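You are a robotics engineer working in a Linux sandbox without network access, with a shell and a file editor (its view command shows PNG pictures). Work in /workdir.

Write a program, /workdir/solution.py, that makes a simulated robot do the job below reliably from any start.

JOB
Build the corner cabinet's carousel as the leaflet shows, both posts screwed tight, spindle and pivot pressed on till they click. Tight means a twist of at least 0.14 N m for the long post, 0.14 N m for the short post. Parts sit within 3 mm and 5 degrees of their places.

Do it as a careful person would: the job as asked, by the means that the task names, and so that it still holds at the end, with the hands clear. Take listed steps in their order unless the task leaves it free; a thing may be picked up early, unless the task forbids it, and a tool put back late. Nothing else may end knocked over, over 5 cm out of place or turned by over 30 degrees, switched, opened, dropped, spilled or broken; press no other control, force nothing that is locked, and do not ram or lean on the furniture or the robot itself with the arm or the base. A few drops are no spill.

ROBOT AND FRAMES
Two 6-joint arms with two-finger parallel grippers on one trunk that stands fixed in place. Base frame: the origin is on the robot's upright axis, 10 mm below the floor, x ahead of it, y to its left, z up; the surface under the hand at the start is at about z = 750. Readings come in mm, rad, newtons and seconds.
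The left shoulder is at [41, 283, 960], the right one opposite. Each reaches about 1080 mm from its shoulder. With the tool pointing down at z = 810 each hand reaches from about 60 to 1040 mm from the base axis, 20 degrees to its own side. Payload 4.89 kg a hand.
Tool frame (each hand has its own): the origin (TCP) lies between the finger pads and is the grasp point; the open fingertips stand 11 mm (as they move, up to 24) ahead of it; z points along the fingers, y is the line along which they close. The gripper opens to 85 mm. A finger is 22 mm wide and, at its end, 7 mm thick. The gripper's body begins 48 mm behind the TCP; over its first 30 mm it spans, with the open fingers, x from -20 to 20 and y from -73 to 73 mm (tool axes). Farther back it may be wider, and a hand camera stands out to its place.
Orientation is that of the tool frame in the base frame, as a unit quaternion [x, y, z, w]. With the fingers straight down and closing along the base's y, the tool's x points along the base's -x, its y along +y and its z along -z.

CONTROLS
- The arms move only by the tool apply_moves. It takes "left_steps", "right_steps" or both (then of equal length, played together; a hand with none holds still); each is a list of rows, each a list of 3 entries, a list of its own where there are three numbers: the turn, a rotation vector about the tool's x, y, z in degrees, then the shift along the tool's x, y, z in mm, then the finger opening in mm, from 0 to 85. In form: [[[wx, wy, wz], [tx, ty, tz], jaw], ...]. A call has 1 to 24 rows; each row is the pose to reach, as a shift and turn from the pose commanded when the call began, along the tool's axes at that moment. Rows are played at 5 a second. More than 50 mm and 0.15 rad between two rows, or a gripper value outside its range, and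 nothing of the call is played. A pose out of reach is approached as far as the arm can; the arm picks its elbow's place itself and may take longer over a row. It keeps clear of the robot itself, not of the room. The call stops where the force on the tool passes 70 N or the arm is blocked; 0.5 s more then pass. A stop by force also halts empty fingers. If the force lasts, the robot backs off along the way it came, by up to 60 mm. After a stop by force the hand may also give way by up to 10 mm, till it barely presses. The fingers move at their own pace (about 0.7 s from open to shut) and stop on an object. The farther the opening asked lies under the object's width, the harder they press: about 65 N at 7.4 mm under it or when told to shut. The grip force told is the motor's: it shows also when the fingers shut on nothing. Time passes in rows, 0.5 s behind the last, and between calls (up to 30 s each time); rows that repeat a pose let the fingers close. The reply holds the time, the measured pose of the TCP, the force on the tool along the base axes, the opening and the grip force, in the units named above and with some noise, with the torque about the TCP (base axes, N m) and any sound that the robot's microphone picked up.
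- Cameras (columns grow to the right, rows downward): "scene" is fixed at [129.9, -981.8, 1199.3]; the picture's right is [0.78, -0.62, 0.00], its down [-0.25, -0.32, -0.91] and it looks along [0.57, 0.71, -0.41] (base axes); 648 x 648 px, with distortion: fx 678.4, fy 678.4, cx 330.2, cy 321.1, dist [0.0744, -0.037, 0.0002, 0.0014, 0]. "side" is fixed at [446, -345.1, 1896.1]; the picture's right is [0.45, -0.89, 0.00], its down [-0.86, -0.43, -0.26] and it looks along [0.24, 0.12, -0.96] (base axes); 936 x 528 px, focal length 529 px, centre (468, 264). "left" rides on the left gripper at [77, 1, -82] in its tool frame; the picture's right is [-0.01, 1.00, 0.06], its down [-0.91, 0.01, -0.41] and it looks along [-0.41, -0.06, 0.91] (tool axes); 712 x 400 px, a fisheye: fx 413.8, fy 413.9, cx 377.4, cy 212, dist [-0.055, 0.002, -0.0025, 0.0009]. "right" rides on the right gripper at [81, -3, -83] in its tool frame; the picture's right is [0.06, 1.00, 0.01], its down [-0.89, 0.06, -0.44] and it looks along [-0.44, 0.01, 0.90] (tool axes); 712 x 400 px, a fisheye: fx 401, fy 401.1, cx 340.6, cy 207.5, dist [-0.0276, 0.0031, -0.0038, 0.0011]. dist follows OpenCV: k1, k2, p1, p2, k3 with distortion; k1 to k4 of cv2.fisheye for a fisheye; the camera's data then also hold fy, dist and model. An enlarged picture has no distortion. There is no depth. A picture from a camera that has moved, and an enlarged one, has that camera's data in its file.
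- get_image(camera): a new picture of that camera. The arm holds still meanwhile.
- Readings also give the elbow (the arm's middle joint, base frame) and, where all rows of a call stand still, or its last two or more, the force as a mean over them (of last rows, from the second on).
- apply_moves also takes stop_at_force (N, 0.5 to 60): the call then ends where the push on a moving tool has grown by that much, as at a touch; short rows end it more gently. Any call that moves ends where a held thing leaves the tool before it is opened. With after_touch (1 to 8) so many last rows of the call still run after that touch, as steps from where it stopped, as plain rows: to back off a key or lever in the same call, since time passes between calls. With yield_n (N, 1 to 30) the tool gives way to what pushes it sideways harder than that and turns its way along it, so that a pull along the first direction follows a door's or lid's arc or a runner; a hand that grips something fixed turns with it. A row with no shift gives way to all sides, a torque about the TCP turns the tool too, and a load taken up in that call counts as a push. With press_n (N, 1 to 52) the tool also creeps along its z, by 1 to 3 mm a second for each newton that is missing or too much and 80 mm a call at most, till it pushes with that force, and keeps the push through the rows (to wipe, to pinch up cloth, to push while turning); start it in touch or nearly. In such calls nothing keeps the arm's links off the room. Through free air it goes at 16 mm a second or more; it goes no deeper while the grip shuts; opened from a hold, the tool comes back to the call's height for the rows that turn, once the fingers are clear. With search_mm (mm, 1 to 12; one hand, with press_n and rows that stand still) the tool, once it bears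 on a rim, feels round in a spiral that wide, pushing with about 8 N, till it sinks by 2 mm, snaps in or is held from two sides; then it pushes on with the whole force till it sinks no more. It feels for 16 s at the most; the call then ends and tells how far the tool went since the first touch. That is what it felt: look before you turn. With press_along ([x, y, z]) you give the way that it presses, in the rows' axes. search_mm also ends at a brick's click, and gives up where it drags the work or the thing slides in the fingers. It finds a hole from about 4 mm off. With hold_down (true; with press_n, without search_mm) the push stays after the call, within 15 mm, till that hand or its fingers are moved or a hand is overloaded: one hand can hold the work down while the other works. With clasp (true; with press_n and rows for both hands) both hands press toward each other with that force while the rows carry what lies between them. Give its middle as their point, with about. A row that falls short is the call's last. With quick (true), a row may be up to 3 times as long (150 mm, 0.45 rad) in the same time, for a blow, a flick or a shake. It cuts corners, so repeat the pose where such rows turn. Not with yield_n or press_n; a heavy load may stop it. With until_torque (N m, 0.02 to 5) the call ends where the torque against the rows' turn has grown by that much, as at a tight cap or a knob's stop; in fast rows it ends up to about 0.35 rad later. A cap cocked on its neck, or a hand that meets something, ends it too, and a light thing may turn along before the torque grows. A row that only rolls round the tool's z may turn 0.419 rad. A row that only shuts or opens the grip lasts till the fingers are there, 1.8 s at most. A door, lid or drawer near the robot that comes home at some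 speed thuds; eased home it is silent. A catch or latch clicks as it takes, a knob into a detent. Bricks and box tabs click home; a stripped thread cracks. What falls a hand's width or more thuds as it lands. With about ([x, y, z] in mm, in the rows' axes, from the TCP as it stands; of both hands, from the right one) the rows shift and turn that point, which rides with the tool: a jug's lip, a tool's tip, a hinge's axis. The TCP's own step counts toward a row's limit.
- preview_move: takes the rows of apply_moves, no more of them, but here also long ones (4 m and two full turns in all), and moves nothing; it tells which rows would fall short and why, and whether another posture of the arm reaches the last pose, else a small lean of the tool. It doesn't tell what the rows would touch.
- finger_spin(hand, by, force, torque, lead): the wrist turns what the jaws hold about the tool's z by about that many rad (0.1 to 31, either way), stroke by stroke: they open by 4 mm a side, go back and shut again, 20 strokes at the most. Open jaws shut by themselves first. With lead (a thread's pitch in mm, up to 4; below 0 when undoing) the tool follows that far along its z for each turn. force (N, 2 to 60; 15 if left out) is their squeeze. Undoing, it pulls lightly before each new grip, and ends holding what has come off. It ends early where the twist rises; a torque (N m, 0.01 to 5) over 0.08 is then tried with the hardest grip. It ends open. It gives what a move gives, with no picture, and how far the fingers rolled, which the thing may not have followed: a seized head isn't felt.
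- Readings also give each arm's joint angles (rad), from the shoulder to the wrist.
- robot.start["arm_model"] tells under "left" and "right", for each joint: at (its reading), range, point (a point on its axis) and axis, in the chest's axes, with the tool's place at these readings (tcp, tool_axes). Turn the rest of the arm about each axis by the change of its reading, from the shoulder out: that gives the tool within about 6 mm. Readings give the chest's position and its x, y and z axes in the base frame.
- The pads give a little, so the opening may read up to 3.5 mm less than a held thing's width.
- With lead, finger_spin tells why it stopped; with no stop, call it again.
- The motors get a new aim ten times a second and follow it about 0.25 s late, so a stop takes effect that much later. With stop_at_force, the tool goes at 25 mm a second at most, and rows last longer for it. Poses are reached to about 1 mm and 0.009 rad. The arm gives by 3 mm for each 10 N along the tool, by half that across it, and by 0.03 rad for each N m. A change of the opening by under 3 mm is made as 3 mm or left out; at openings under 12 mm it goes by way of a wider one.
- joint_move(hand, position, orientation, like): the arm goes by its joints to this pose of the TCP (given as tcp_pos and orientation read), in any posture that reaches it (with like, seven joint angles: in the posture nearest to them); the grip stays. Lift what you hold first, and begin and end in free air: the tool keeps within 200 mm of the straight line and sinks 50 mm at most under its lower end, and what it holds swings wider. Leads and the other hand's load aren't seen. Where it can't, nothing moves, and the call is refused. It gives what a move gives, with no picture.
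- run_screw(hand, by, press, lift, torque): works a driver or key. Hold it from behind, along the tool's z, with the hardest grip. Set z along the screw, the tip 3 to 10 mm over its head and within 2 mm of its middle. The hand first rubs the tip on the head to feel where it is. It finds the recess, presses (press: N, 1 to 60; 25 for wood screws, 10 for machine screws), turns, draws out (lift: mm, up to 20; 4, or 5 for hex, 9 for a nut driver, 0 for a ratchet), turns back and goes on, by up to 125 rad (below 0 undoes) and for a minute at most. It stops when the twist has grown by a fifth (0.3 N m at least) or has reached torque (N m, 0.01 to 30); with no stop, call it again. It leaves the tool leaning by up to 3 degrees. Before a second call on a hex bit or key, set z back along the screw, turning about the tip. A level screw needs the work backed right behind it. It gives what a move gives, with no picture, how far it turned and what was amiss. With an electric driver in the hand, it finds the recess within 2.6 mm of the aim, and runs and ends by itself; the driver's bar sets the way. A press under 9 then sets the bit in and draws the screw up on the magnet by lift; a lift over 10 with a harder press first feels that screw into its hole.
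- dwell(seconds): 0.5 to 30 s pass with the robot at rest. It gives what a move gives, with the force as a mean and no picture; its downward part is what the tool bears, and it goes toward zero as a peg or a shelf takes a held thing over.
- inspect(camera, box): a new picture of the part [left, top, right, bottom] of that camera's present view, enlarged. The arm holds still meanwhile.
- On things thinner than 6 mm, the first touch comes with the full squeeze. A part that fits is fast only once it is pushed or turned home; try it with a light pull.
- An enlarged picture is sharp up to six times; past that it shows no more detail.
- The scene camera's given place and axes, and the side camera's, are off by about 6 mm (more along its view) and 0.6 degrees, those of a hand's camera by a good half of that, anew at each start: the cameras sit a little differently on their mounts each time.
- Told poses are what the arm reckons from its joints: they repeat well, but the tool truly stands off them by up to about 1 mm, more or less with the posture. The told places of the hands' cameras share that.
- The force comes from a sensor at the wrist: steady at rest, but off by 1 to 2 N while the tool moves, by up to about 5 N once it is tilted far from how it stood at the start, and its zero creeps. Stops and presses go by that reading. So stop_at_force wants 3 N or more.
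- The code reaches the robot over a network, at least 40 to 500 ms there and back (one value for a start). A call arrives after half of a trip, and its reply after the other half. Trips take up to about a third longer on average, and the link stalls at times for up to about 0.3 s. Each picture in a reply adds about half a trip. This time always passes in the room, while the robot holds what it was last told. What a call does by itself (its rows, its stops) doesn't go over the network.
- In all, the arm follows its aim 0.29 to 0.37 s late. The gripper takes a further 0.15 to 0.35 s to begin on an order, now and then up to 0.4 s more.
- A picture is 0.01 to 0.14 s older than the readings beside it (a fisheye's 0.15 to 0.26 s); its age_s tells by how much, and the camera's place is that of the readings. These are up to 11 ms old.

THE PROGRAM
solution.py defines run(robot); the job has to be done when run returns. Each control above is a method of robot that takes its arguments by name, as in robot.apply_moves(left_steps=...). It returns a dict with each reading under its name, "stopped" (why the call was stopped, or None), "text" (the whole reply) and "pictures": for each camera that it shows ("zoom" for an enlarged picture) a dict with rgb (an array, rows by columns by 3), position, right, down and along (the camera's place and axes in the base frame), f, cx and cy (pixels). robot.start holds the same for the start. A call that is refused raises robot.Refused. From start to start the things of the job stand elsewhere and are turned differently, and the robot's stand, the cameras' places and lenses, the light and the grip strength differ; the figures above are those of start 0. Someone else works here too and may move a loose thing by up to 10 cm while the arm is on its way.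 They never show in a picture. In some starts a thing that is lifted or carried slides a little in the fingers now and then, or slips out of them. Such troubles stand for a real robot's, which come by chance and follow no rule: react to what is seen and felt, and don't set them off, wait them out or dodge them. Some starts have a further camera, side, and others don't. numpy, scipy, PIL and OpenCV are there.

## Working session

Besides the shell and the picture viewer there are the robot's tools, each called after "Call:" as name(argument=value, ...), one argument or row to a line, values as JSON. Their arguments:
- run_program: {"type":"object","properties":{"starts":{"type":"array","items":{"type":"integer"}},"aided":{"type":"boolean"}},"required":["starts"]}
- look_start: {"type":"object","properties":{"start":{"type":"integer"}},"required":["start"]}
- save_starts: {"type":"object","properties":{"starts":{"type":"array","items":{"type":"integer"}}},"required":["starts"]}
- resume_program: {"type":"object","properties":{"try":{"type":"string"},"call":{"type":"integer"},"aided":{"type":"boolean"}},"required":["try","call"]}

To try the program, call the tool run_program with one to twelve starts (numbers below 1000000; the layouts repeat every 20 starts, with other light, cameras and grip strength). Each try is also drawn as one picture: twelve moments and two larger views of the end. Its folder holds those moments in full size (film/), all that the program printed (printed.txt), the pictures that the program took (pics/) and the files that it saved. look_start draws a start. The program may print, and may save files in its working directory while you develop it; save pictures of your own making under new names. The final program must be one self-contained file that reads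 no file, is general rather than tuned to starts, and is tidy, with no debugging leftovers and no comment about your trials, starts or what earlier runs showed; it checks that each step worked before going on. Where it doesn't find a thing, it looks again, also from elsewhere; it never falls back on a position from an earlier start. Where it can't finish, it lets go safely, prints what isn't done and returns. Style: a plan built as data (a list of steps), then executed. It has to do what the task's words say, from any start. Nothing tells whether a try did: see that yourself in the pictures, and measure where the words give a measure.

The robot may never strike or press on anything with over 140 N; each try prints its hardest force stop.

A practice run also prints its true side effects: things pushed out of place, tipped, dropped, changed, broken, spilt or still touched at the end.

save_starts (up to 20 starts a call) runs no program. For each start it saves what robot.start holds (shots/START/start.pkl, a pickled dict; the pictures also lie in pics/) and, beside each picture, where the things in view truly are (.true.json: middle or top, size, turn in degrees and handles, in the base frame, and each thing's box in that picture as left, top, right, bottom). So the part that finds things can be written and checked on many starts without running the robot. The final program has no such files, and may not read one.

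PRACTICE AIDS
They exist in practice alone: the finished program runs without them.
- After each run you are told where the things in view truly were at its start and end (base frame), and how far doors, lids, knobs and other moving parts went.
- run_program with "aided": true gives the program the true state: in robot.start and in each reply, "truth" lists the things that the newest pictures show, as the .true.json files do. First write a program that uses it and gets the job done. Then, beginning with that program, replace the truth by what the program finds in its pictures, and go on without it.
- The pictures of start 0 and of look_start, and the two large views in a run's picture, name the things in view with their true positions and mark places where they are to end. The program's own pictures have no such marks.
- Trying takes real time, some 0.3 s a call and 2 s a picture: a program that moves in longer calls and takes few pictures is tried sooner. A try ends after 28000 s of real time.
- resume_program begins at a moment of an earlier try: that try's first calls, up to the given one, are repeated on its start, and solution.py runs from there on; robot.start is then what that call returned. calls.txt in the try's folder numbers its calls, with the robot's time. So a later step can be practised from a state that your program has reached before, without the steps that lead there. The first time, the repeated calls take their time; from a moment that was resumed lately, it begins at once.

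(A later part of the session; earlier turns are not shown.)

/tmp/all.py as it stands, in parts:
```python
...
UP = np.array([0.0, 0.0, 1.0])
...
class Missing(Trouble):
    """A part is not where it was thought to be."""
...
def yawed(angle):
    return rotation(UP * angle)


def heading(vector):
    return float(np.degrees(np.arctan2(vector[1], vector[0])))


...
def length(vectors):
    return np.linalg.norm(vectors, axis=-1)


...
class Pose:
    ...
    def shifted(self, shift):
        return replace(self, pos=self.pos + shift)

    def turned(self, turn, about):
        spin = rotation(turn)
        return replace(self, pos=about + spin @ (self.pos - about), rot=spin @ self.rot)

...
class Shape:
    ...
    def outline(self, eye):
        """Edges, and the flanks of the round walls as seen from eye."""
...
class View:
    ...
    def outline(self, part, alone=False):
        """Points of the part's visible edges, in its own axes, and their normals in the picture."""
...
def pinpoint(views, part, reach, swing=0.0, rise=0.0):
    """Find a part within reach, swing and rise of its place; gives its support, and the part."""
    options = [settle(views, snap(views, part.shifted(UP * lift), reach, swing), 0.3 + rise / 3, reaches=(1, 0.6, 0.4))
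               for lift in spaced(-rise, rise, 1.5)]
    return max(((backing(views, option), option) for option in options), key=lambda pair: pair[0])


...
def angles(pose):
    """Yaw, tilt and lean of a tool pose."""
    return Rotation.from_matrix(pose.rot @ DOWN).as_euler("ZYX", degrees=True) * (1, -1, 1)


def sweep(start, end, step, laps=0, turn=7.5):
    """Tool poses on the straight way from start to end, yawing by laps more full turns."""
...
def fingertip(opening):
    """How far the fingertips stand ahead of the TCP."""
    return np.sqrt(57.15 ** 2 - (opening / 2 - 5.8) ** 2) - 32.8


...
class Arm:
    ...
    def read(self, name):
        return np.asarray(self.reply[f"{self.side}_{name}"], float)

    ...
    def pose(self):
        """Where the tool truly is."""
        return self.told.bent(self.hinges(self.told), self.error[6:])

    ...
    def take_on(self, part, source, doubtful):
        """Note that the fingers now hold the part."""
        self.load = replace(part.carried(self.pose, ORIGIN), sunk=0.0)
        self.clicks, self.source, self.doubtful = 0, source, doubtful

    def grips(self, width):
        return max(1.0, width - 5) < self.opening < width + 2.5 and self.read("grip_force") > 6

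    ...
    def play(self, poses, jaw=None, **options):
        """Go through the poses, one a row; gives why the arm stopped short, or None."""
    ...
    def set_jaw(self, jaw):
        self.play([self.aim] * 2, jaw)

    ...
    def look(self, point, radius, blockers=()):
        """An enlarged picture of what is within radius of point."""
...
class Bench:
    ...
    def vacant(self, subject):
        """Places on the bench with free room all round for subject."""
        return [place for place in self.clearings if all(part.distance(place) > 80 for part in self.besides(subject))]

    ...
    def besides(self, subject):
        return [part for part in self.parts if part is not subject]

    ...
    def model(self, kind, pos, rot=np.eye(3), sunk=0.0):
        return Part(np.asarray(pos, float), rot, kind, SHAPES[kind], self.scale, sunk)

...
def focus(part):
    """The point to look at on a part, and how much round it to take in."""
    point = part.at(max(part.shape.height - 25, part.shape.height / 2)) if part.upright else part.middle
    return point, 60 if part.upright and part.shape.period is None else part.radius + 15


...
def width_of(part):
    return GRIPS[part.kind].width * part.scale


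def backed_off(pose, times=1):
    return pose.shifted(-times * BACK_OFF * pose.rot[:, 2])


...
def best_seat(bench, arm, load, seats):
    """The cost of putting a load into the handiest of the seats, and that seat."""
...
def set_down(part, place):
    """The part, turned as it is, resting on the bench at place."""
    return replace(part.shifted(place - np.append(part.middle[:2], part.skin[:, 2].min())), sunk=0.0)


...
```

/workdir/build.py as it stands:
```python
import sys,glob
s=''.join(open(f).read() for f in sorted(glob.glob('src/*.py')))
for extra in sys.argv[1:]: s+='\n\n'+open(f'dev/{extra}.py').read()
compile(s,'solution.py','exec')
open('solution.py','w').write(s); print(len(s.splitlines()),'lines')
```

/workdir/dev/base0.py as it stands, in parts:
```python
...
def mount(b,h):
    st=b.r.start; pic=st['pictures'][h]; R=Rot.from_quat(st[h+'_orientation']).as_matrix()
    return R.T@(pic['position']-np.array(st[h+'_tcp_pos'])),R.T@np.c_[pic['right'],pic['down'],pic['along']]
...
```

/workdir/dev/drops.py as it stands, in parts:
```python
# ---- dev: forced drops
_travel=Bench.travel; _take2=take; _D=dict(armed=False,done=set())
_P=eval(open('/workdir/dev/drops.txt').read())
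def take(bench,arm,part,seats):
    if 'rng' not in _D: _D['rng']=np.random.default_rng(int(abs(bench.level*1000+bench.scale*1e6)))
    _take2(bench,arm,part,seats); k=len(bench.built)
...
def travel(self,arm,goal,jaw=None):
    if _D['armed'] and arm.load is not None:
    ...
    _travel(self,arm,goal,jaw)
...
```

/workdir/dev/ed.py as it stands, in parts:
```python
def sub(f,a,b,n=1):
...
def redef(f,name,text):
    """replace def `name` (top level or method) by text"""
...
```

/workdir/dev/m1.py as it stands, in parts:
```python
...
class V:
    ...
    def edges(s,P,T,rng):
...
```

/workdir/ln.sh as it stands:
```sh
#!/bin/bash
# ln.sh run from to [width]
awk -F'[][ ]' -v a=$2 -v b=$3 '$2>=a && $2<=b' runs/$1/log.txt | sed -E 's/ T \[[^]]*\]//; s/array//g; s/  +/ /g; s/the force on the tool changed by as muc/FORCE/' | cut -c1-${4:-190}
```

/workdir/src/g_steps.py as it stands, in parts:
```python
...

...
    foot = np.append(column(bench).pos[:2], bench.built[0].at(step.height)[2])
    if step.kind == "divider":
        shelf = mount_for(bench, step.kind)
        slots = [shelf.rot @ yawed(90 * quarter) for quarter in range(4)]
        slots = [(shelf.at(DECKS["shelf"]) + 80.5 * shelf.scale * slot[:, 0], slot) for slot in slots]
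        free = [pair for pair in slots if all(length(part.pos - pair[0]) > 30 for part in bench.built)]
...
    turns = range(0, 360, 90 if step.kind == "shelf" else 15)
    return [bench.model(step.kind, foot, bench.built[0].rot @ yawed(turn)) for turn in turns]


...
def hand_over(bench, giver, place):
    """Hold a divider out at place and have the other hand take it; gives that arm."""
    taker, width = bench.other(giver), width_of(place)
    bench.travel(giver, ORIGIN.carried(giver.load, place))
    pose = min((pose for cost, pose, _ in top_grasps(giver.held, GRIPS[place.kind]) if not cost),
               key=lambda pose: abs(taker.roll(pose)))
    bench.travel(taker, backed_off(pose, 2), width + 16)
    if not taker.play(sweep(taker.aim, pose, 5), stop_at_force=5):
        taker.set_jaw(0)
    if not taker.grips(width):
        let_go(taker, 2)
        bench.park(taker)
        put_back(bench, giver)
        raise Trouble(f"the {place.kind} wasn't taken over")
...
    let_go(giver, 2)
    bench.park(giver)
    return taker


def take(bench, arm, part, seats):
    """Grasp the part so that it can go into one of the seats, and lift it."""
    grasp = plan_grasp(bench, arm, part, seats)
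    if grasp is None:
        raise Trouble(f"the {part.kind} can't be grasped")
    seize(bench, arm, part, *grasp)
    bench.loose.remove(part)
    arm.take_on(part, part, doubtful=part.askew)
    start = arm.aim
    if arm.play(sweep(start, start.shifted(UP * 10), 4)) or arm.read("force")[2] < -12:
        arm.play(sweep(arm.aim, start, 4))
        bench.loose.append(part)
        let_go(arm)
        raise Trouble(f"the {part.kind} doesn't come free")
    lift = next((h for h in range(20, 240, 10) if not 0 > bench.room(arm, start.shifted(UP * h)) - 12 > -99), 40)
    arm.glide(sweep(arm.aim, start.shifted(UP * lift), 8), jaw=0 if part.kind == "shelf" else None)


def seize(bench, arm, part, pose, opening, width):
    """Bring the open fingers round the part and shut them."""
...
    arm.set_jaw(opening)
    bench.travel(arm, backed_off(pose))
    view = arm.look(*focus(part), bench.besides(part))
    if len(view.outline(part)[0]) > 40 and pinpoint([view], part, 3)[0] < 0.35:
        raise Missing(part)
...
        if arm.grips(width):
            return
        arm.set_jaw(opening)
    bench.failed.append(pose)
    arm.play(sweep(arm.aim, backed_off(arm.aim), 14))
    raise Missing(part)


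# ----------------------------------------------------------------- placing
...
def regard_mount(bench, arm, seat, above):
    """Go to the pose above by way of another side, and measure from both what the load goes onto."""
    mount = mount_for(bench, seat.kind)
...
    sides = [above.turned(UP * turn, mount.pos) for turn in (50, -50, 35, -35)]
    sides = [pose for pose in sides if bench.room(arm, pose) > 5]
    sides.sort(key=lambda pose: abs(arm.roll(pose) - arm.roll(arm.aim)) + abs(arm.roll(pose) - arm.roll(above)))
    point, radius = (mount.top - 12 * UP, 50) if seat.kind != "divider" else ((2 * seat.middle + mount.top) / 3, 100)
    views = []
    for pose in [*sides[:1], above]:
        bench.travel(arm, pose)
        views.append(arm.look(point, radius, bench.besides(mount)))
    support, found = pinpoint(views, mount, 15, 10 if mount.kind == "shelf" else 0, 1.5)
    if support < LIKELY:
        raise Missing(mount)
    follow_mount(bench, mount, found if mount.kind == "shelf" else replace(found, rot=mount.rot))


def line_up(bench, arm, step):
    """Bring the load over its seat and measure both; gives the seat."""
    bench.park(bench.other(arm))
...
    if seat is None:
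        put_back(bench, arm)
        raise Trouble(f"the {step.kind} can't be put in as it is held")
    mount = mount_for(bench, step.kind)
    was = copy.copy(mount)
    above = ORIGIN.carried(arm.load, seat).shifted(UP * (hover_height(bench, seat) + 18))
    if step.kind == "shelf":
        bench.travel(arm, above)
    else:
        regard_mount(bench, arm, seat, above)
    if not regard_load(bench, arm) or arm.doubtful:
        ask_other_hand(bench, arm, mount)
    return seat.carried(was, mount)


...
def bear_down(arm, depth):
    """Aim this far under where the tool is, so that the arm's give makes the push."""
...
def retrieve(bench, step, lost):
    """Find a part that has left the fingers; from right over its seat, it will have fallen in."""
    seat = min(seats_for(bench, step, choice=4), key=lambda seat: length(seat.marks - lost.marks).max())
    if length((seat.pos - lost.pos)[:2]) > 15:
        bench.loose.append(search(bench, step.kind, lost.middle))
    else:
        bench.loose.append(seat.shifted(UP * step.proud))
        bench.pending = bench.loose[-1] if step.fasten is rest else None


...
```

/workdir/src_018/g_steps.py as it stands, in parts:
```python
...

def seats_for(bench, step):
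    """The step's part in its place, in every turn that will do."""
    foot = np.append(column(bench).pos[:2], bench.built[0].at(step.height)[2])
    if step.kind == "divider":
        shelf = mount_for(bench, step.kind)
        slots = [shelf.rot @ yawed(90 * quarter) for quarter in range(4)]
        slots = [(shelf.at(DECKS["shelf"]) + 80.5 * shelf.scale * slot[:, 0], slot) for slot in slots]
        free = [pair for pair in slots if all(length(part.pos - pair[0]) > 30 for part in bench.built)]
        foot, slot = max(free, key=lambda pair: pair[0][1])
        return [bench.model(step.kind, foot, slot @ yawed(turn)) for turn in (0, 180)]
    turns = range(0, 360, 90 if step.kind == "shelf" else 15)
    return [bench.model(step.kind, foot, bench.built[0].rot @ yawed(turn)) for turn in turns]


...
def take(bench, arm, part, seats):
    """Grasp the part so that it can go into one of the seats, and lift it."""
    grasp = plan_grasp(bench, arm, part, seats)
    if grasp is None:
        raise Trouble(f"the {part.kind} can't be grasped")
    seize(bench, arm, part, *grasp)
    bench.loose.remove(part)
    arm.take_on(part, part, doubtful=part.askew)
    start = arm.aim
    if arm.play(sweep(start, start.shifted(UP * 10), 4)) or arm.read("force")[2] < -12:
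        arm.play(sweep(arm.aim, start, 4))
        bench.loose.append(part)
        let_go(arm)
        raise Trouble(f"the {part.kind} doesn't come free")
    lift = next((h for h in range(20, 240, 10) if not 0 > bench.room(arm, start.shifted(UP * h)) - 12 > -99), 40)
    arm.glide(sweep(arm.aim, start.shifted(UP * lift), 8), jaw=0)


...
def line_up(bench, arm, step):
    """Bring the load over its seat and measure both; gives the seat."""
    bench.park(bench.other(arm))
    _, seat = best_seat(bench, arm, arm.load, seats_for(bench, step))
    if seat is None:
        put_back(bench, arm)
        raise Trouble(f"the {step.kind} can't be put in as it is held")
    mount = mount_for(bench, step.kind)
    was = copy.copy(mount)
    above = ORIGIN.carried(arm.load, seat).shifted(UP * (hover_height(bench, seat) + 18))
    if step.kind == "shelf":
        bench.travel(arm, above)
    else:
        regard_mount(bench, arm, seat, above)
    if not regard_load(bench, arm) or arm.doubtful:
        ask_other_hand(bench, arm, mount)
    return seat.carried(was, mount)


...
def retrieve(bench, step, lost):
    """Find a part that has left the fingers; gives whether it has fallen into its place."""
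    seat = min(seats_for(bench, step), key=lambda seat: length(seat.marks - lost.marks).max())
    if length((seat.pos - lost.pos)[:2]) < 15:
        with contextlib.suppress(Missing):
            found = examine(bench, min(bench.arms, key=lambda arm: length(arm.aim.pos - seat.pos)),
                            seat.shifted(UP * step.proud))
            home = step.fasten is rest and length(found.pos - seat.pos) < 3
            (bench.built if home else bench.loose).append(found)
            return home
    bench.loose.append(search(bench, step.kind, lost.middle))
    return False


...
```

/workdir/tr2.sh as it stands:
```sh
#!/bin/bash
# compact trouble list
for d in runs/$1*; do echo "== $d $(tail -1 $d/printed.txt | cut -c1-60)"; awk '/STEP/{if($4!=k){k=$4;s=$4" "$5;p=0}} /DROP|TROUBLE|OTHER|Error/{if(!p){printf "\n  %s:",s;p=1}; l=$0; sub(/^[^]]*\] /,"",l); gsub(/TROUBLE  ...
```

View /workdir/pics/a.png

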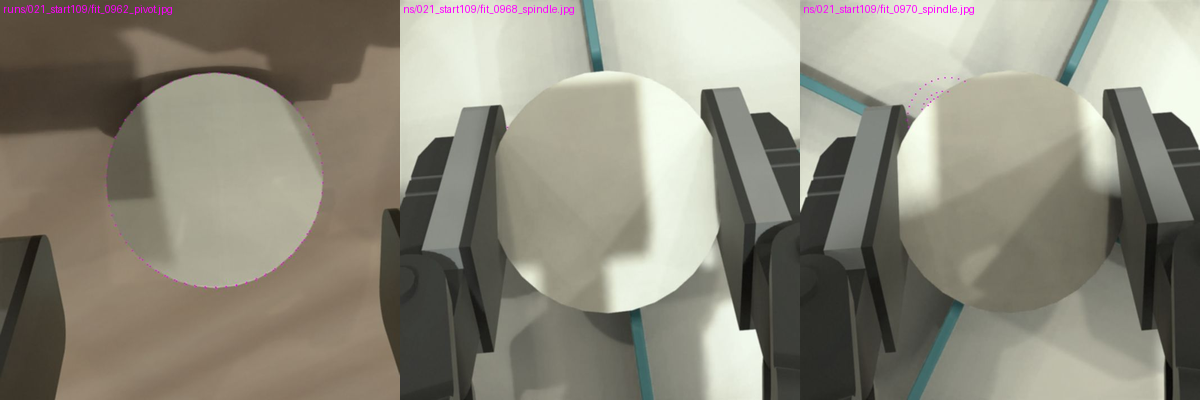

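```bash
cd /workdir; cat > /tmp/e7.py <<'EOF'
exec(open('dev/ed.py').read())
sub('g','''def seats_for(bench, step):
    """The step's part in its place, in every turn that will do."""''','''def seats_for(bench, step, choice=1):
    """The step's part in its place, in every turn that will do; a divider has the choice of so many free slots."""''')
sub('g','''        foot, slot = max(free, key=lambda pair: pair[0][1])
        return [bench.model(step.kind, foot, slot @ yawed(turn)) for turn in (0, 180)]
''','''        free.sort(key=lambda pair: -pair[0][1])
        return [bench.model(step.kind, foot, slot @ yawed(turn)) for foot, slot in free[:choice] for turn in (0, 180)]
''')
sub('g','''    _, seat = best_seat(bench, arm, arm.load, seats_for(bench, step))
''','''    seat = (best_seat(bench, arm, arm.load, seats_for(bench, step))[1]
            or best_seat(bench, arm, arm.load, seats_for(bench, step, choice=4))[1])
''')
sub('g','seat = min(seats_for(bench, step), key','seat = min(seats_for(bench, step, choice=4), key')
sub('g','''    sides = [above.turned(UP * turn, mount.pos) for turn in (50, -50, 35, -35)]
''','''    yaw, tilt, _ = angles(above)
    if tilt < -10 and seat.kind != "divider":  # the load would hide it
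        above = above.shifted(55 * yawed(yaw)[:, 0])
    sides = [above.turned(UP * turn, mount.pos) for turn in (50, -50, 35, -35)]
''')
sub('g','''    refuge = set_down(replace(place, rot=yawed(heading(place.rot[:, 0]))), (bench.vacant(place) or bench.clearings)[0])
    taker.take_on(giver.held, refuge, doubtful=True)
''','''    refuge = min(bench.vacant(place) or bench.clearings, key=lambda spot: length(spot - taker.shoulder))
    taker.take_on(giver.held, set_down(replace(place, rot=yawed(heading(place.rot[:, 0]))), refuge), doubtful=True)
''')
redef('g','seize','''
def seize(bench, arm, part, pose, opening, width):
    """Bring the open fingers round the part and shut them."""
    edgewise = part.kind == "divider" and width > width_of(part)
    arm.set_jaw(opening)
    bench.travel(arm, backed_off(pose))
    view = arm.look(*focus(part), bench.besides(part))
    if len(view.outline(part)[0]) > 40 and pinpoint([view], part, 3)[0] < 0.35:
        raise Missing(part)
    probe = sweep(pose, pose.shifted(4.6 * pose.rot[:, 2]), 1) if edgewise else []  # feels for what it lies on
    if arm.play(sweep(arm.aim, pose, 5) + probe, stop_at_force=4 if edgewise else 6) or edgewise:
        bear_down(arm, fingertip(opening) - fingertip(width) - 0.7)  # the fingertips advance as they shut
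    if length(arm.pose.pos - pose.pos) < 3.6:
        # A hard grip would lever a shelf against the bench, and shoot a divider out by its edges.
        arm.set_jaw(width - 3.5 if edgewise or part.kind == "shelf" else 0)
        if arm.grips(width):
            return
        arm.set_jaw(opening)
    bench.failed.append(pose)
    arm.play(sweep(arm.aim, backed_off(arm.aim), 14))
    raise Missing(part)
''')
sub('g','''start.shifted(UP * lift), 8), jaw=0)''','''start.shifted(UP * lift), 8), jaw=0 if part.kind == "shelf" else None)''')
EOF
python3 /tmp/e7.py; grep -h -B0 "stop_at_force': 6" runs/01[678]*/log.txt | grep -c "changed by"; grep -h "stop_at_force': 6" runs/01[678]*/log.txt | wc -l; sed -i 's/uniform(0.05,0.75)/uniform(0.15,0.7)/' dev/drops.py; echo "{'*':0.2,'divider':0.35,'shelf':0.1,'long post':0.6,'pivot':0.7,'sleeve':0.5,'short post':0.4}" > dev/drops.txt; python3 build.py hooks drops
```

```text
7
472
2146 lines
```

Call:
run_program(
  starts=[111,112,113,114],
  aided=true,
)

```text
start 111: the program ran to its end; ended at 2044 s after 762 calls; force stops 0; side effects: none; picture: runs/022_start111/film.png
truly, at the start (base frame, mm): carousel base middle [597.0, -20.0, 760.0], turned 75.0 degrees; thrust bearing middle [734.0, 307.0, 764.0], turned -81.0 degrees; carousel shelf middle [530.0, 294.0, 757.0], turned -76.0 degrees; shelf divider middle [831.0, 143.0, 767.0], turned -164.0 degrees; shelf divider middle [821.0, 178.0, 767.0], turned -164.0 degrees; shelf divider middle [811.0, 212.0, 767.0], turned -164.0 degrees; shelf divider middle [801.0, 246.0, 767.0], turned -164.0 degrees; lock ring middle [804.0, 326.0, 765.0], turned 104.0 degrees; spacer sleeve middle [718.0, 402.0, 789.0], turned 41.0 degrees; thrust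 bearing middle [884.0, -269.0, 764.0], turned 15.0 degrees; carousel shelf middle [706.0, -450.0, 757.0], turned -57.0 degrees; shelf divider middle [877.0, -85.0, 767.0], turned -164.0 degrees; shelf divider middle [888.0, -119.0, 767.0], turned -164.0 degrees; shelf divider middle [898.0, -153.0, 767.0], turned -164.0 degrees; shelf divider middle [908.0, -187.0, 767.0], turned -164.0 degrees; lock ring middle [954.0, -225.0, 765.0], turned -114.0 degrees
truly, at the end (base frame, mm): carousel base middle [598.0, -20.0, 760.0], turned 73.0 degrees; thrust bearing middle [598.0, -20.0, 773.0], turned -111.0 degrees; carousel shelf middle [598.0, -20.0, 796.0], turned 164.0 degrees; shelf divider middle [525.0, 0.0, 958.0], turned 165.0 degrees; shelf divider middle [618.0, 54.0, 958.0], turned 75.0 degrees; shelf divider middle [525.0, 1.0, 806.0], turned 164.0 degrees; shelf divider middle [619.0, 53.0, 806.0], turned 74.0 degrees; lock ring middle [598.0, -20.0, 821.0], turned 43.0 degrees; spacer sleeve middle [597.0, -20.0, 873.0], turned -13.0 degrees; thrust bearing middle [598.0, -20.0, 925.0], turned 45.0 degrees; carousel shelf middle [598.0, -20.0, 949.0], turned -15.0 degrees; shelf divider middle [671.0, -39.0, 958.0], turned 165.0 degrees; shelf divider middle [585.0, -175.0, 764.0], turned 16.0 degrees; shelf divider middle [578.0, -93.0, 806.0], turned -106.0 degrees; shelf divider middle [672.0, -41.0, 806.0], turned -16.0 degrees; lock ring middle [954.0, -225.0, 765.0], turned -114.0 degrees
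failed

start 112: the program ran to its end; ended at 2383 s after 995 calls; force stops 0; side effects: none; picture: runs/022_start112/film.png
truly, at the start (base frame, mm): carousel base middle [538.0, -29.0, 766.0], turned -122.0 degrees; thrust bearing middle [736.0, 311.0, 769.0], turned 6.0 degrees; carousel shelf middle [472.0, 260.0, 763.0], turned -93.0 degrees; shelf divider middle [805.0, 131.0, 773.0], turned -169.0 degrees; shelf divider middle [798.0, 166.0, 773.0], turned -169.0 degrees; shelf divider middle [791.0, 201.0, 773.0], turned -169.0 degrees; shelf divider middle [784.0, 236.0, 773.0], turned -169.0 degrees; lock ring middle [808.0, 315.0, 770.0], turned -159.0 degrees; spacer sleeve middle [693.0, 216.0, 791.0], turned 8.0 degrees; thrust bearing middle [868.0, -273.0, 769.0], turned 79.0 degrees; carousel shelf middle [594.0, -377.0, 763.0], turned -76.0 degrees; shelf divider middle [819.0, -92.0, 773.0], turned -152.0 degrees; shelf divider middle [836.0, -124.0, 773.0], turned -152.0 degrees; shelf divider middle [852.0, -156.0, 773.0], turned -152.0 degrees; shelf divider middle [869.0, -187.0, 773.0], turned -152.0 degrees; lock ring middle [934.0, -233.0, 770.0], turned 98.0 degrees
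truly, at the end (base frame, mm): carousel base middle [534.0, -26.0, 766.0], turned -124.0 degrees; thrust bearing middle [534.0, -26.0, 779.0], turned -22.0 degrees; carousel shelf middle [534.0, -25.0, 802.0], turned -122.0 degrees; shelf divider middle [472.0, 17.0, 963.0], turned 145.0 degrees; shelf divider middle [577.0, 37.0, 963.0], turned -125.0 degrees; shelf divider middle [470.0, 16.0, 812.0], turned 148.0 degrees; shelf divider middle [575.0, 39.0, 812.0], turned 58.0 degrees; lock ring middle [534.0, -26.0, 827.0], turned -165.0 degrees; spacer sleeve middle [535.0, -25.0, 879.0], turned -22.0 degrees; thrust bearing middle [534.0, -26.0, 931.0], turned -34.0 degrees; carousel shelf middle [534.0, -25.0, 954.0], turned -35.0 degrees; shelf divider middle [599.0, -66.0, 812.0], turned -32.0 degrees; shelf divider middle [494.0, -89.0, 812.0], turned -122.0 degrees; shelf divider middle [596.0, -68.0, 963.0], turned 145.0 degrees; shelf divider middle [491.0, -88.0, 963.0], turned -125.0 degrees; lock ring middle [535.0, -25.0, 978.0], turned 110.0 degrees
The carousel is built.

start 113: the program ran to its end; ended at 1386 s after 523 calls; force stops 0; side effects: none; picture: runs/022_start113/film.png
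truly, at the start (base frame, mm): carousel base middle [505.0, -271.0, 770.0], turned 177.0 degrees; thrust bearing middle [810.0, -24.0, 774.0], turned 92.0 degrees; carousel shelf middle [579.0, 75.0, 767.0], turned -96.0 degrees; shelf divider middle [802.0, -230.0, 778.0], turned 162.0 degrees; shelf divider middle [814.0, -192.0, 778.0], turned 162.0 degrees; shelf divider middle [826.0, -155.0, 778.0], turned 162.0 degrees; shelf divider middle [838.0, -117.0, 778.0], turned 162.0 degrees; lock ring middle [891.0, -48.0, 775.0], turned 118.0 degrees; spacer sleeve middle [857.0, 77.0, 802.0], turned 113.0 degrees; thrust bearing middle [711.0, -585.0, 774.0], turned -160.0 degrees; carousel shelf middle [465.0, -699.0, 767.0], turned -168.0 degrees; shelf divider middle [760.0, -413.0, 778.0], turned 177.0 degrees; shelf divider middle [758.0, -452.0, 778.0], turned -3.0 degrees; shelf divider middle [756.0, -492.0, 778.0], turned 177.0 degrees; shelf divider middle [754.0, -531.0, 778.0], turned 177.0 degrees; lock ring middle [806.0, -598.0, 775.0], turned 40.0 degrees
truly, at the end (base frame, mm): carousel base middle [507.0, -271.0, 770.0], turned 176.0 degrees; thrust bearing middle [810.0, -24.0, 774.0], turned 92.0 degrees; carousel shelf middle [579.0, 75.0, 767.0], turned -96.0 degrees; shelf divider middle [802.0, -230.0, 778.0], turned 162.0 degrees; shelf divider middle [814.0, -192.0, 778.0], turned 162.0 degrees; shelf divider middle [826.0, -155.0, 778.0], turned 162.0 degrees; shelf divider middle [838.0, -117.0, 778.0], turned 162.0 degrees; lock ring middle [891.0, -48.0, 775.0], turned 118.0 degrees; spacer sleeve middle [857.0, 77.0, 802.0], turned 113.0 degrees; thrust bearing middle [506.0, -271.0, 785.0], turned 177.0 degrees; carousel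 shelf middle [507.0, -271.0, 811.0], turned -91.0 degrees; shelf divider middle [591.0, -273.0, 821.0], turned 179.0 degrees; shelf divider middle [509.0, -187.0, 821.0], turned -91.0 degrees; shelf divider middle [424.0, -269.0, 821.0], turned 179.0 degrees; shelf divider middle [607.0, -414.0, 748.0], turned -170.0 degrees; lock ring middle [806.0, -598.0, 775.0], turned 40.0 degrees
Stopped, as the divider wasn't taken over. Not fitted: divider, lock ring, sleeve, short post, bearing, shelf, divider, divider, divider, divider, lock ring, spindle, pivot.

start 114: the program ran to its end; ended at 2299 s after 862 calls; force stops 0; side effects: carousel divider5 was dropped, not set down; picture: runs/022_start114/film.png
truly, at the start (base frame, mm): carousel base middle [522.0, 6.0, 765.0], turned -145.0 degrees; thrust bearing middle [693.0, 349.0, 769.0], turned -167.0 degrees; carousel shelf middle [450.0, 302.0, 762.0], turned -60.0 degrees; shelf divider middle [792.0, 164.0, 774.0], turned -166.0 degrees; shelf divider middle [783.0, 203.0, 774.0], turned -166.0 degrees; shelf divider middle [774.0, 242.0, 774.0], turned -166.0 degrees; shelf divider middle [764.0, 280.0, 774.0], turned -166.0 degrees; lock ring middle [789.0, 386.0, 770.0], turned 101.0 degrees; spacer sleeve middle [678.0, 457.0, 798.0], turned -12.0 degrees; thrust bearing middle [850.0, -173.0, 769.0], turned 150.0 degrees; carousel shelf middle [628.0, -318.0, 762.0], turned -74.0 degrees; shelf divider middle [845.0, -3.0, 774.0], turned -167.0 degrees; shelf divider middle [854.0, -41.0, 774.0], turned -167.0 degrees; shelf divider middle [863.0, -80.0, 774.0], turned -167.0 degrees; shelf divider middle [872.0, -119.0, 774.0], turned -167.0 degrees; lock ring middle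 [936.0, -174.0, 770.0], turned -74.0 degrees
truly, at the end (base frame, mm): carousel base middle [522.0, 6.0, 765.0], turned -146.0 degrees; thrust bearing middle [521.0, 6.0, 780.0], turned 160.0 degrees; carousel shelf middle [521.0, 6.0, 806.0], turned -145.0 degrees; shelf divider middle [590.0, 55.0, 986.0], turned -145.0 degrees; shelf divider middle [472.0, 76.0, 986.0], turned 125.0 degrees; shelf divider middle [591.0, 54.0, 816.0], turned 35.0 degrees; shelf divider middle [472.0, 75.0, 816.0], turned 125.0 degrees; lock ring middle [522.0, 5.0, 833.0], turned 61.0 degrees; spacer sleeve middle [521.0, 5.0, 892.0], turned 37.0 degrees; thrust bearing middle [522.0, 5.0, 949.0], turned 170.0 degrees; carousel shelf middle [521.0, 6.0, 975.0], turned -55.0 degrees; shelf divider middle [753.0, -84.0, 759.0], turned -157.0 degrees; shelf divider middle [452.0, -42.0, 986.0], turned -145.0 degrees; shelf divider middle [570.0, -64.0, 816.0], turned -55.0 degrees; shelf divider middle [452.0, -43.0, 816.0], turned 35.0 degrees; lock ring middle [936.0, -174.0, 770.0], turned -74.0 degrees
failed
```

```bash
cd /workdir; ./tr2.sh 022 | cut -c1-420
```

```text
== runs/022_start111 failed
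  2 shelf: [168] miss;
  14 divider: [553] DROP divider [ 796. -115. 999.]; [555] miss; [564] miss; [573] miss; [582] miss; [640] no divider was found;
  15 divider: [675] miss; [684] miss; [693] miss; [708] miss; [762] no divider was found; if]  if _D[k]>14: raise RuntimeError('too many glances'); RuntimeError:] RuntimeError: too many glances;
== runs/022_start112 The carousel is built.
  3 divider: [223] DROP divider [642. 145. 902.]; [225] miss; [264] OTHER divider [0.84] d [ 0.3 -0.3 -0.4] r [-0. -1.1 0. ] err;
  8 sleeve: [390] DROP sleeve [693. 216. 980.]; [392] miss;
  9 short: [440] DROP short post [ 781. -374. 1032.]; [442] miss;
  10 bearing: [535] DROP bearing [ 741. -179. 1045.]; [537] miss;
  14 divider: [678] DROP divider [ 852. -156. 1004.]; [680] miss; [737] divider doesn't go in; [747] OTHER divider [0.62] d [1.5 0.4 7.8] r [1.6 0.4 0.7] err [ 2; [782] divider doesn't sit in its place; [794] no clear way for the left arm;
  15 divider: [820] DROP divider [ 687. -126. 1054.]; [822] miss; [842] miss; [885] OTHER divider [0.73] d [0.5 1. 1.8] r [ 0.8 -0.1 0.1] err [-;
== runs/022_start113 Stopped, as the divider wasn't taken over. Not fitted: divid
  : [82] DROP long post [ 660. -112. 1015.]; [84] miss;
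  3 divider: [229] DROP divider [ 605. -229. 863.]; [231] miss; [269] OTHER divider [0.78] d [1. 0.1 1. ] r [ 0.2 -0.8 -0.1] err [;
  6 divider: [341] DROP divider [ 649. -460. 863.]; [343] miss; [377] divider wasn't taken over; [402] divider wasn't taken over; [427] divider wasn't taken over; [452] divider wasn't taken over; [477] divider wasn't taken over; [488] miss; [522] divider wasn't taken over;
== runs/022_start114 failed
  1 bearing: [144] DROP bearing [ 637. 233. 1002.]; [146] miss;
  5 divider: [272] DROP divider [798. -99. 960.]; [274] miss; [293] miss; [338] OTHER divider [0.79] d [-0.5 0.5 1.5] r [0.6 0.8 0.4] err [-;
  8 sleeve: [413] DROP sleeve [ 678. 457. 1002.]; [415] miss;
  9 short: [464] DROP short post [ 956. -297. 917.]; [466] miss;
  12 divider: [604] DROP divider [ 783. 203. 1078.]; [606] miss; [645] OTHER divider [0.75] d [ 0. 0.2 -0.8] r [0.4 0. 0.2] err [ 0;
  15 divider: [719] DROP divider [ 759. -21. 1028.]; [721] miss; [740] miss; [764] miss; [789] miss; [813] miss; [837] miss; if]  if _D[k]>14: raise RuntimeError('too many glances'); RuntimeError:] RuntimeError: too many glances;
```

```bash
cd /workdir && F='STOCK|PIN|GRASP|stop_at'; ./ln.sh 022_start111 555 573 140 | grep -E "$F" | head -7; echo; ./ln.sh 022_start113 359 373 120 | tail -12| cut -c1-120; echo;  ./ln.sh 022_start114 721 790 140 | grep -E "STOCK|stop_at"; ./ln.sh 022_start114 733 734 150 | grep PIN; echo; ./ln.sh 022_start112 680 720 150 | grep -E "STOCK|GRASP|HELD|PIN d"; ls runs/022_start111/fit_056* runs/022_start114/fit_073*
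```

```text
[560 1315] STOCK divider [np.float64(0.67)] next 0.28 7s [(([ 593., -174., 763.]), 'up')]
[564 1329] PIN divider [0.55 0.49] [ 585.1 -175.7 737.7] d [-8.1 -2.1 -0.3] r [-0. -0. 0.1] err [ 0.1 -0.7 -0.9] yaw -0.3 tilt 179
[569 1341] STOCK divider [0.55] next 0.39 22s [(([ 585., -176., 763.]), 'up')]
[573 1369] PIN divider [0.49 0.47] [ 585.2 -175.8 737.9] d [0.5 0.2 0. ] r [-0. -0. 0.1] err [ 0.2 -0.8 -0.7] yaw -0.4 tilt 179

[362 944] r 2 [ 662.19 -413.99 769.68] [11.4 -0.2 -0.1] F [-0.1 0.3 0. ] o 37.2 21.8 
[363 946] r 3 [ 662.09 -413.79 779.78] [11.4 -0.2 -0.1] F [-0.2 0.6 -0.3] o 37.2 22.0 
[364 949] r 12 [ 661.59 -413.69 870.18] [11.4 -0. -0.2] F [ 0.3 0. -0.5] o 37.6 22.1 
[365 954] r 24 [ 595.83 -1.98 1143. ] [ 0. 0. 45.] F [-1.3 -0.5 -0.7] o 37.6 22.3 
[366 955] r 1 [ 596.03 -2.38 1143.3 ] [-0. 0.1 44.9] F [-1.6 -0.5 -0.4] o 37.6 22.4 
[367 959] l 15 [ 539.36 95.53 1210.91] [ -0.5 0.1 -44.9] F [-0.9 0.8 -1.3] o 20.0 0.1 
[368 963] l 16 {'stop_at_force': 5} [ 539.54 39.53 1154.91] [ -0.4 0.2 -45.1] F [-0.6 0.6 -0.9] o 20.0 0.0 
[369 965] l 2 [ 539.54 39.63 1154.81] [ 0. 0.1 -45.1] F [-0.6 0.7 -1.3] o 0.0 49.0 
[370 966] l 2 [ 539.54 39.63 1154.81] [ 0. 0.1 -45.1] F [-0.3 0.8 -1.1] o 14.8 0.0 
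[371 968] l 6 [ 539.46 95.73 1210.71] [ -0.1 0.3 -45.2] F [-0.9 0.5 -1.7] o 14.8 0.0 
[372 972] l 15 [ 389.73 525.59 1145.44] [40.5 -0.2 -0.1] F [ 0.2 -0.4 0.7] o 14.8 0.1 
[373 979] r 24 [ 662.03 -466.23 914.21] [17.5 7.8 -0.1] F [-0.4 0.2 0.1] o 37.2 21.6 

[726 1758] STOCK divider [0.83] next 0.32 28s [(([755., -67., 759.]), 'LYING')]
[737 1827] r 13 {'stop_at_force': 4} [750.72 -63.52 787.7 ] [ 17.2 -20.1 0.1] F [0.4 0.3 0.6] o 0.0 36.7 FORCE 
[739 1830] r 7 {'stop_at_force': 8} [755.92 -87.53 787.7 ] [ 17.2 -20. 0.2] F [-0.6 2.5 2.7] o 0.0 35.9 
[750 1850] STOCK divider [0.79] next 0.00 27s [(([756., -78., 759.]), 'LYING')]
[761 1913] r 13 {'stop_at_force': 4} [761.02 -84.13 789.3 ] [ 15.4 -20.2 -0.1] F [ 0.7 -0.1 1. ] o 0.0 37.3 FORCE 
[763 1916] r 7 {'stop_at_force': 8} [ 759.02 -109.03 787.8 ] [ 15.4 -20.2 -0.1] F [ 1.2 0.8 -0.7] o 0.0 37.2 
[774 1936] STOCK divider [0.8] next 0.00 26s [(([754., -83., 762.]), 'LYING')]
[786 2004] r 13 {'stop_at_force': 4} [750.6 -77.63 787.38] [-28.8 -20. -0.1] F [-0.3 -0.1 0.4] o 0.0 37.0 FORCE 
[788 2006] r 7 {'stop_at_force': 8} [751.8 -84.03 787.28] [-28.8 -20. -0.1] F [-0.2 0.4 2.9] o 0.0 37.0 FORCE 
[734 1811] PIN divider [0.84 0.91] [742.3 -42.6 757.6] d [-0.3 -0.5 0.5] r [-0.4 0.2 0. ] err [-0.6 -0.6 -0. ] yaw -0.2 tilt 86
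[734 1811] PIN divider [0.49 0.06] [768.6 -92.8 760.5] d [-0.1 -0.7 3.4] r [ 0.3 -2. 1.5] err [-1.1 -1.1 2.4] yaw 1.0 tilt 86

[685 1657] STOCK divider [0.56] next 0.41 12s [(([ 854., -158., 772.]), 'up')]
[689 1676] PIN divider [0.63 0.7 ] [ 854.4 -158.4 746.1] d [-0. 0.1 -0.8] r [0. 0. 0.6] err [ 1.4 -2.4 -1.6] yaw -0.9 tilt 4
[693 1682] PIN divider [0.57 0.71] [ 856.2 -157.4 744.9] d [ 1.8 1. -1.2] r [ 0. -0. -0.7] err [ 3.2 -1.4 -2.8] yaw -1.6 tilt 4
[693 1682] GRASP right roll 17 tilt -0 o 15 0.0s
[696 1688] PIN divider [0.64] [ 854.5 -158.4 744.9] d [-1.7 -1. 0.1] r [0. 0. 0.6] err [ 1.5 -2.4 -2.7] yaw -0.9 tilt 4
[705 1705] HELD divider [0.69, 0.6] d [-0.4 -0.8 0.1] r [-1.4 0.9 -1.4] err [ 0.9 -3.4 -3.2] yaw -2.3 tilt 0 
[708 1722] HELD divider [0.76, 0.77] d [-0.4 -0.4 -0.1] r [-0.3 0.2 -0.2] err [ 0.9 -3.8 -2.8] yaw -1.9 tilt 2 
[717 1734] HELD divider [0.75, 0.77] d [0.2 0.4 0. ] r [-0. 0. -0.] err [ 1.5 -2.9 -2.9] yaw -1.9 tilt 3 
runs/022_start111/fit_0562_divider.jpg
runs/022_start111/fit_0564_divider.jpg
runs/022_start114/fit_0730_divider.jpg
runs/022_start114/fit_0732_divider.jpg
runs/022_start114/fit_0734_divider.jpg
```

```bash
cd /workdir && wc -l src/*.py dev/*.py | tail -50 && cat build.py
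```

```text
   227 src/c_arm.py
   216 src/d_bench.py
   238 src/e_survey.py
   242 src/f_grasps.py
   517 src/g_steps.py
    51 dev/base0.py
    22 dev/base1.py
    15 dev/drag.py
    20 dev/drops.py
    17 dev/e1.py
    36 dev/e2.py
    14 dev/e3.py
    28 dev/e4.py
    11 dev/e5.py
    18 dev/e6.py
    12 dev/e7.py
     9 dev/e8.py
    14 dev/ed.py
    94 dev/hooks.py
    68 dev/lib.py
    56 dev/m1.py
    50 dev/m2.py
    19 dev/m3.py
     8 dev/resume.py
    25 dev/t1.py
    18 dev/t10.py
    10 dev/t11.py
     7 dev/t12.py
    10 dev/t13.py
     5 dev/t14.py
    23 dev/t2.py
    12 dev/t20.py
     7 dev/t21.py
    16 dev/t22.py
    11 dev/t23.py
    10 dev/t24.py
     9 dev/t25.py
     9 dev/t26.py
    13 dev/t27.py
     7 dev/t28.py
    15 dev/t29.py
    16 dev/t3.py
    10 dev/t4.py
    14 dev/t5.py
    15 dev/t6.py
    23 dev/t7.py
    25 dev/t8.py
    12 dev/t9.py
    12 dev/tr.py
  2924 total
import sys,glob
s=''.join(open(f).read() for f in sorted(glob.glob('src/*.py')))
for extra in sys.argv[1:]: s+='\n\n'+open(f'dev/{extra}.py').read()
compile(s,'solution.py','exec')
open('solution.py','w').write(s); print(len(s.splitlines()),'lines')
```

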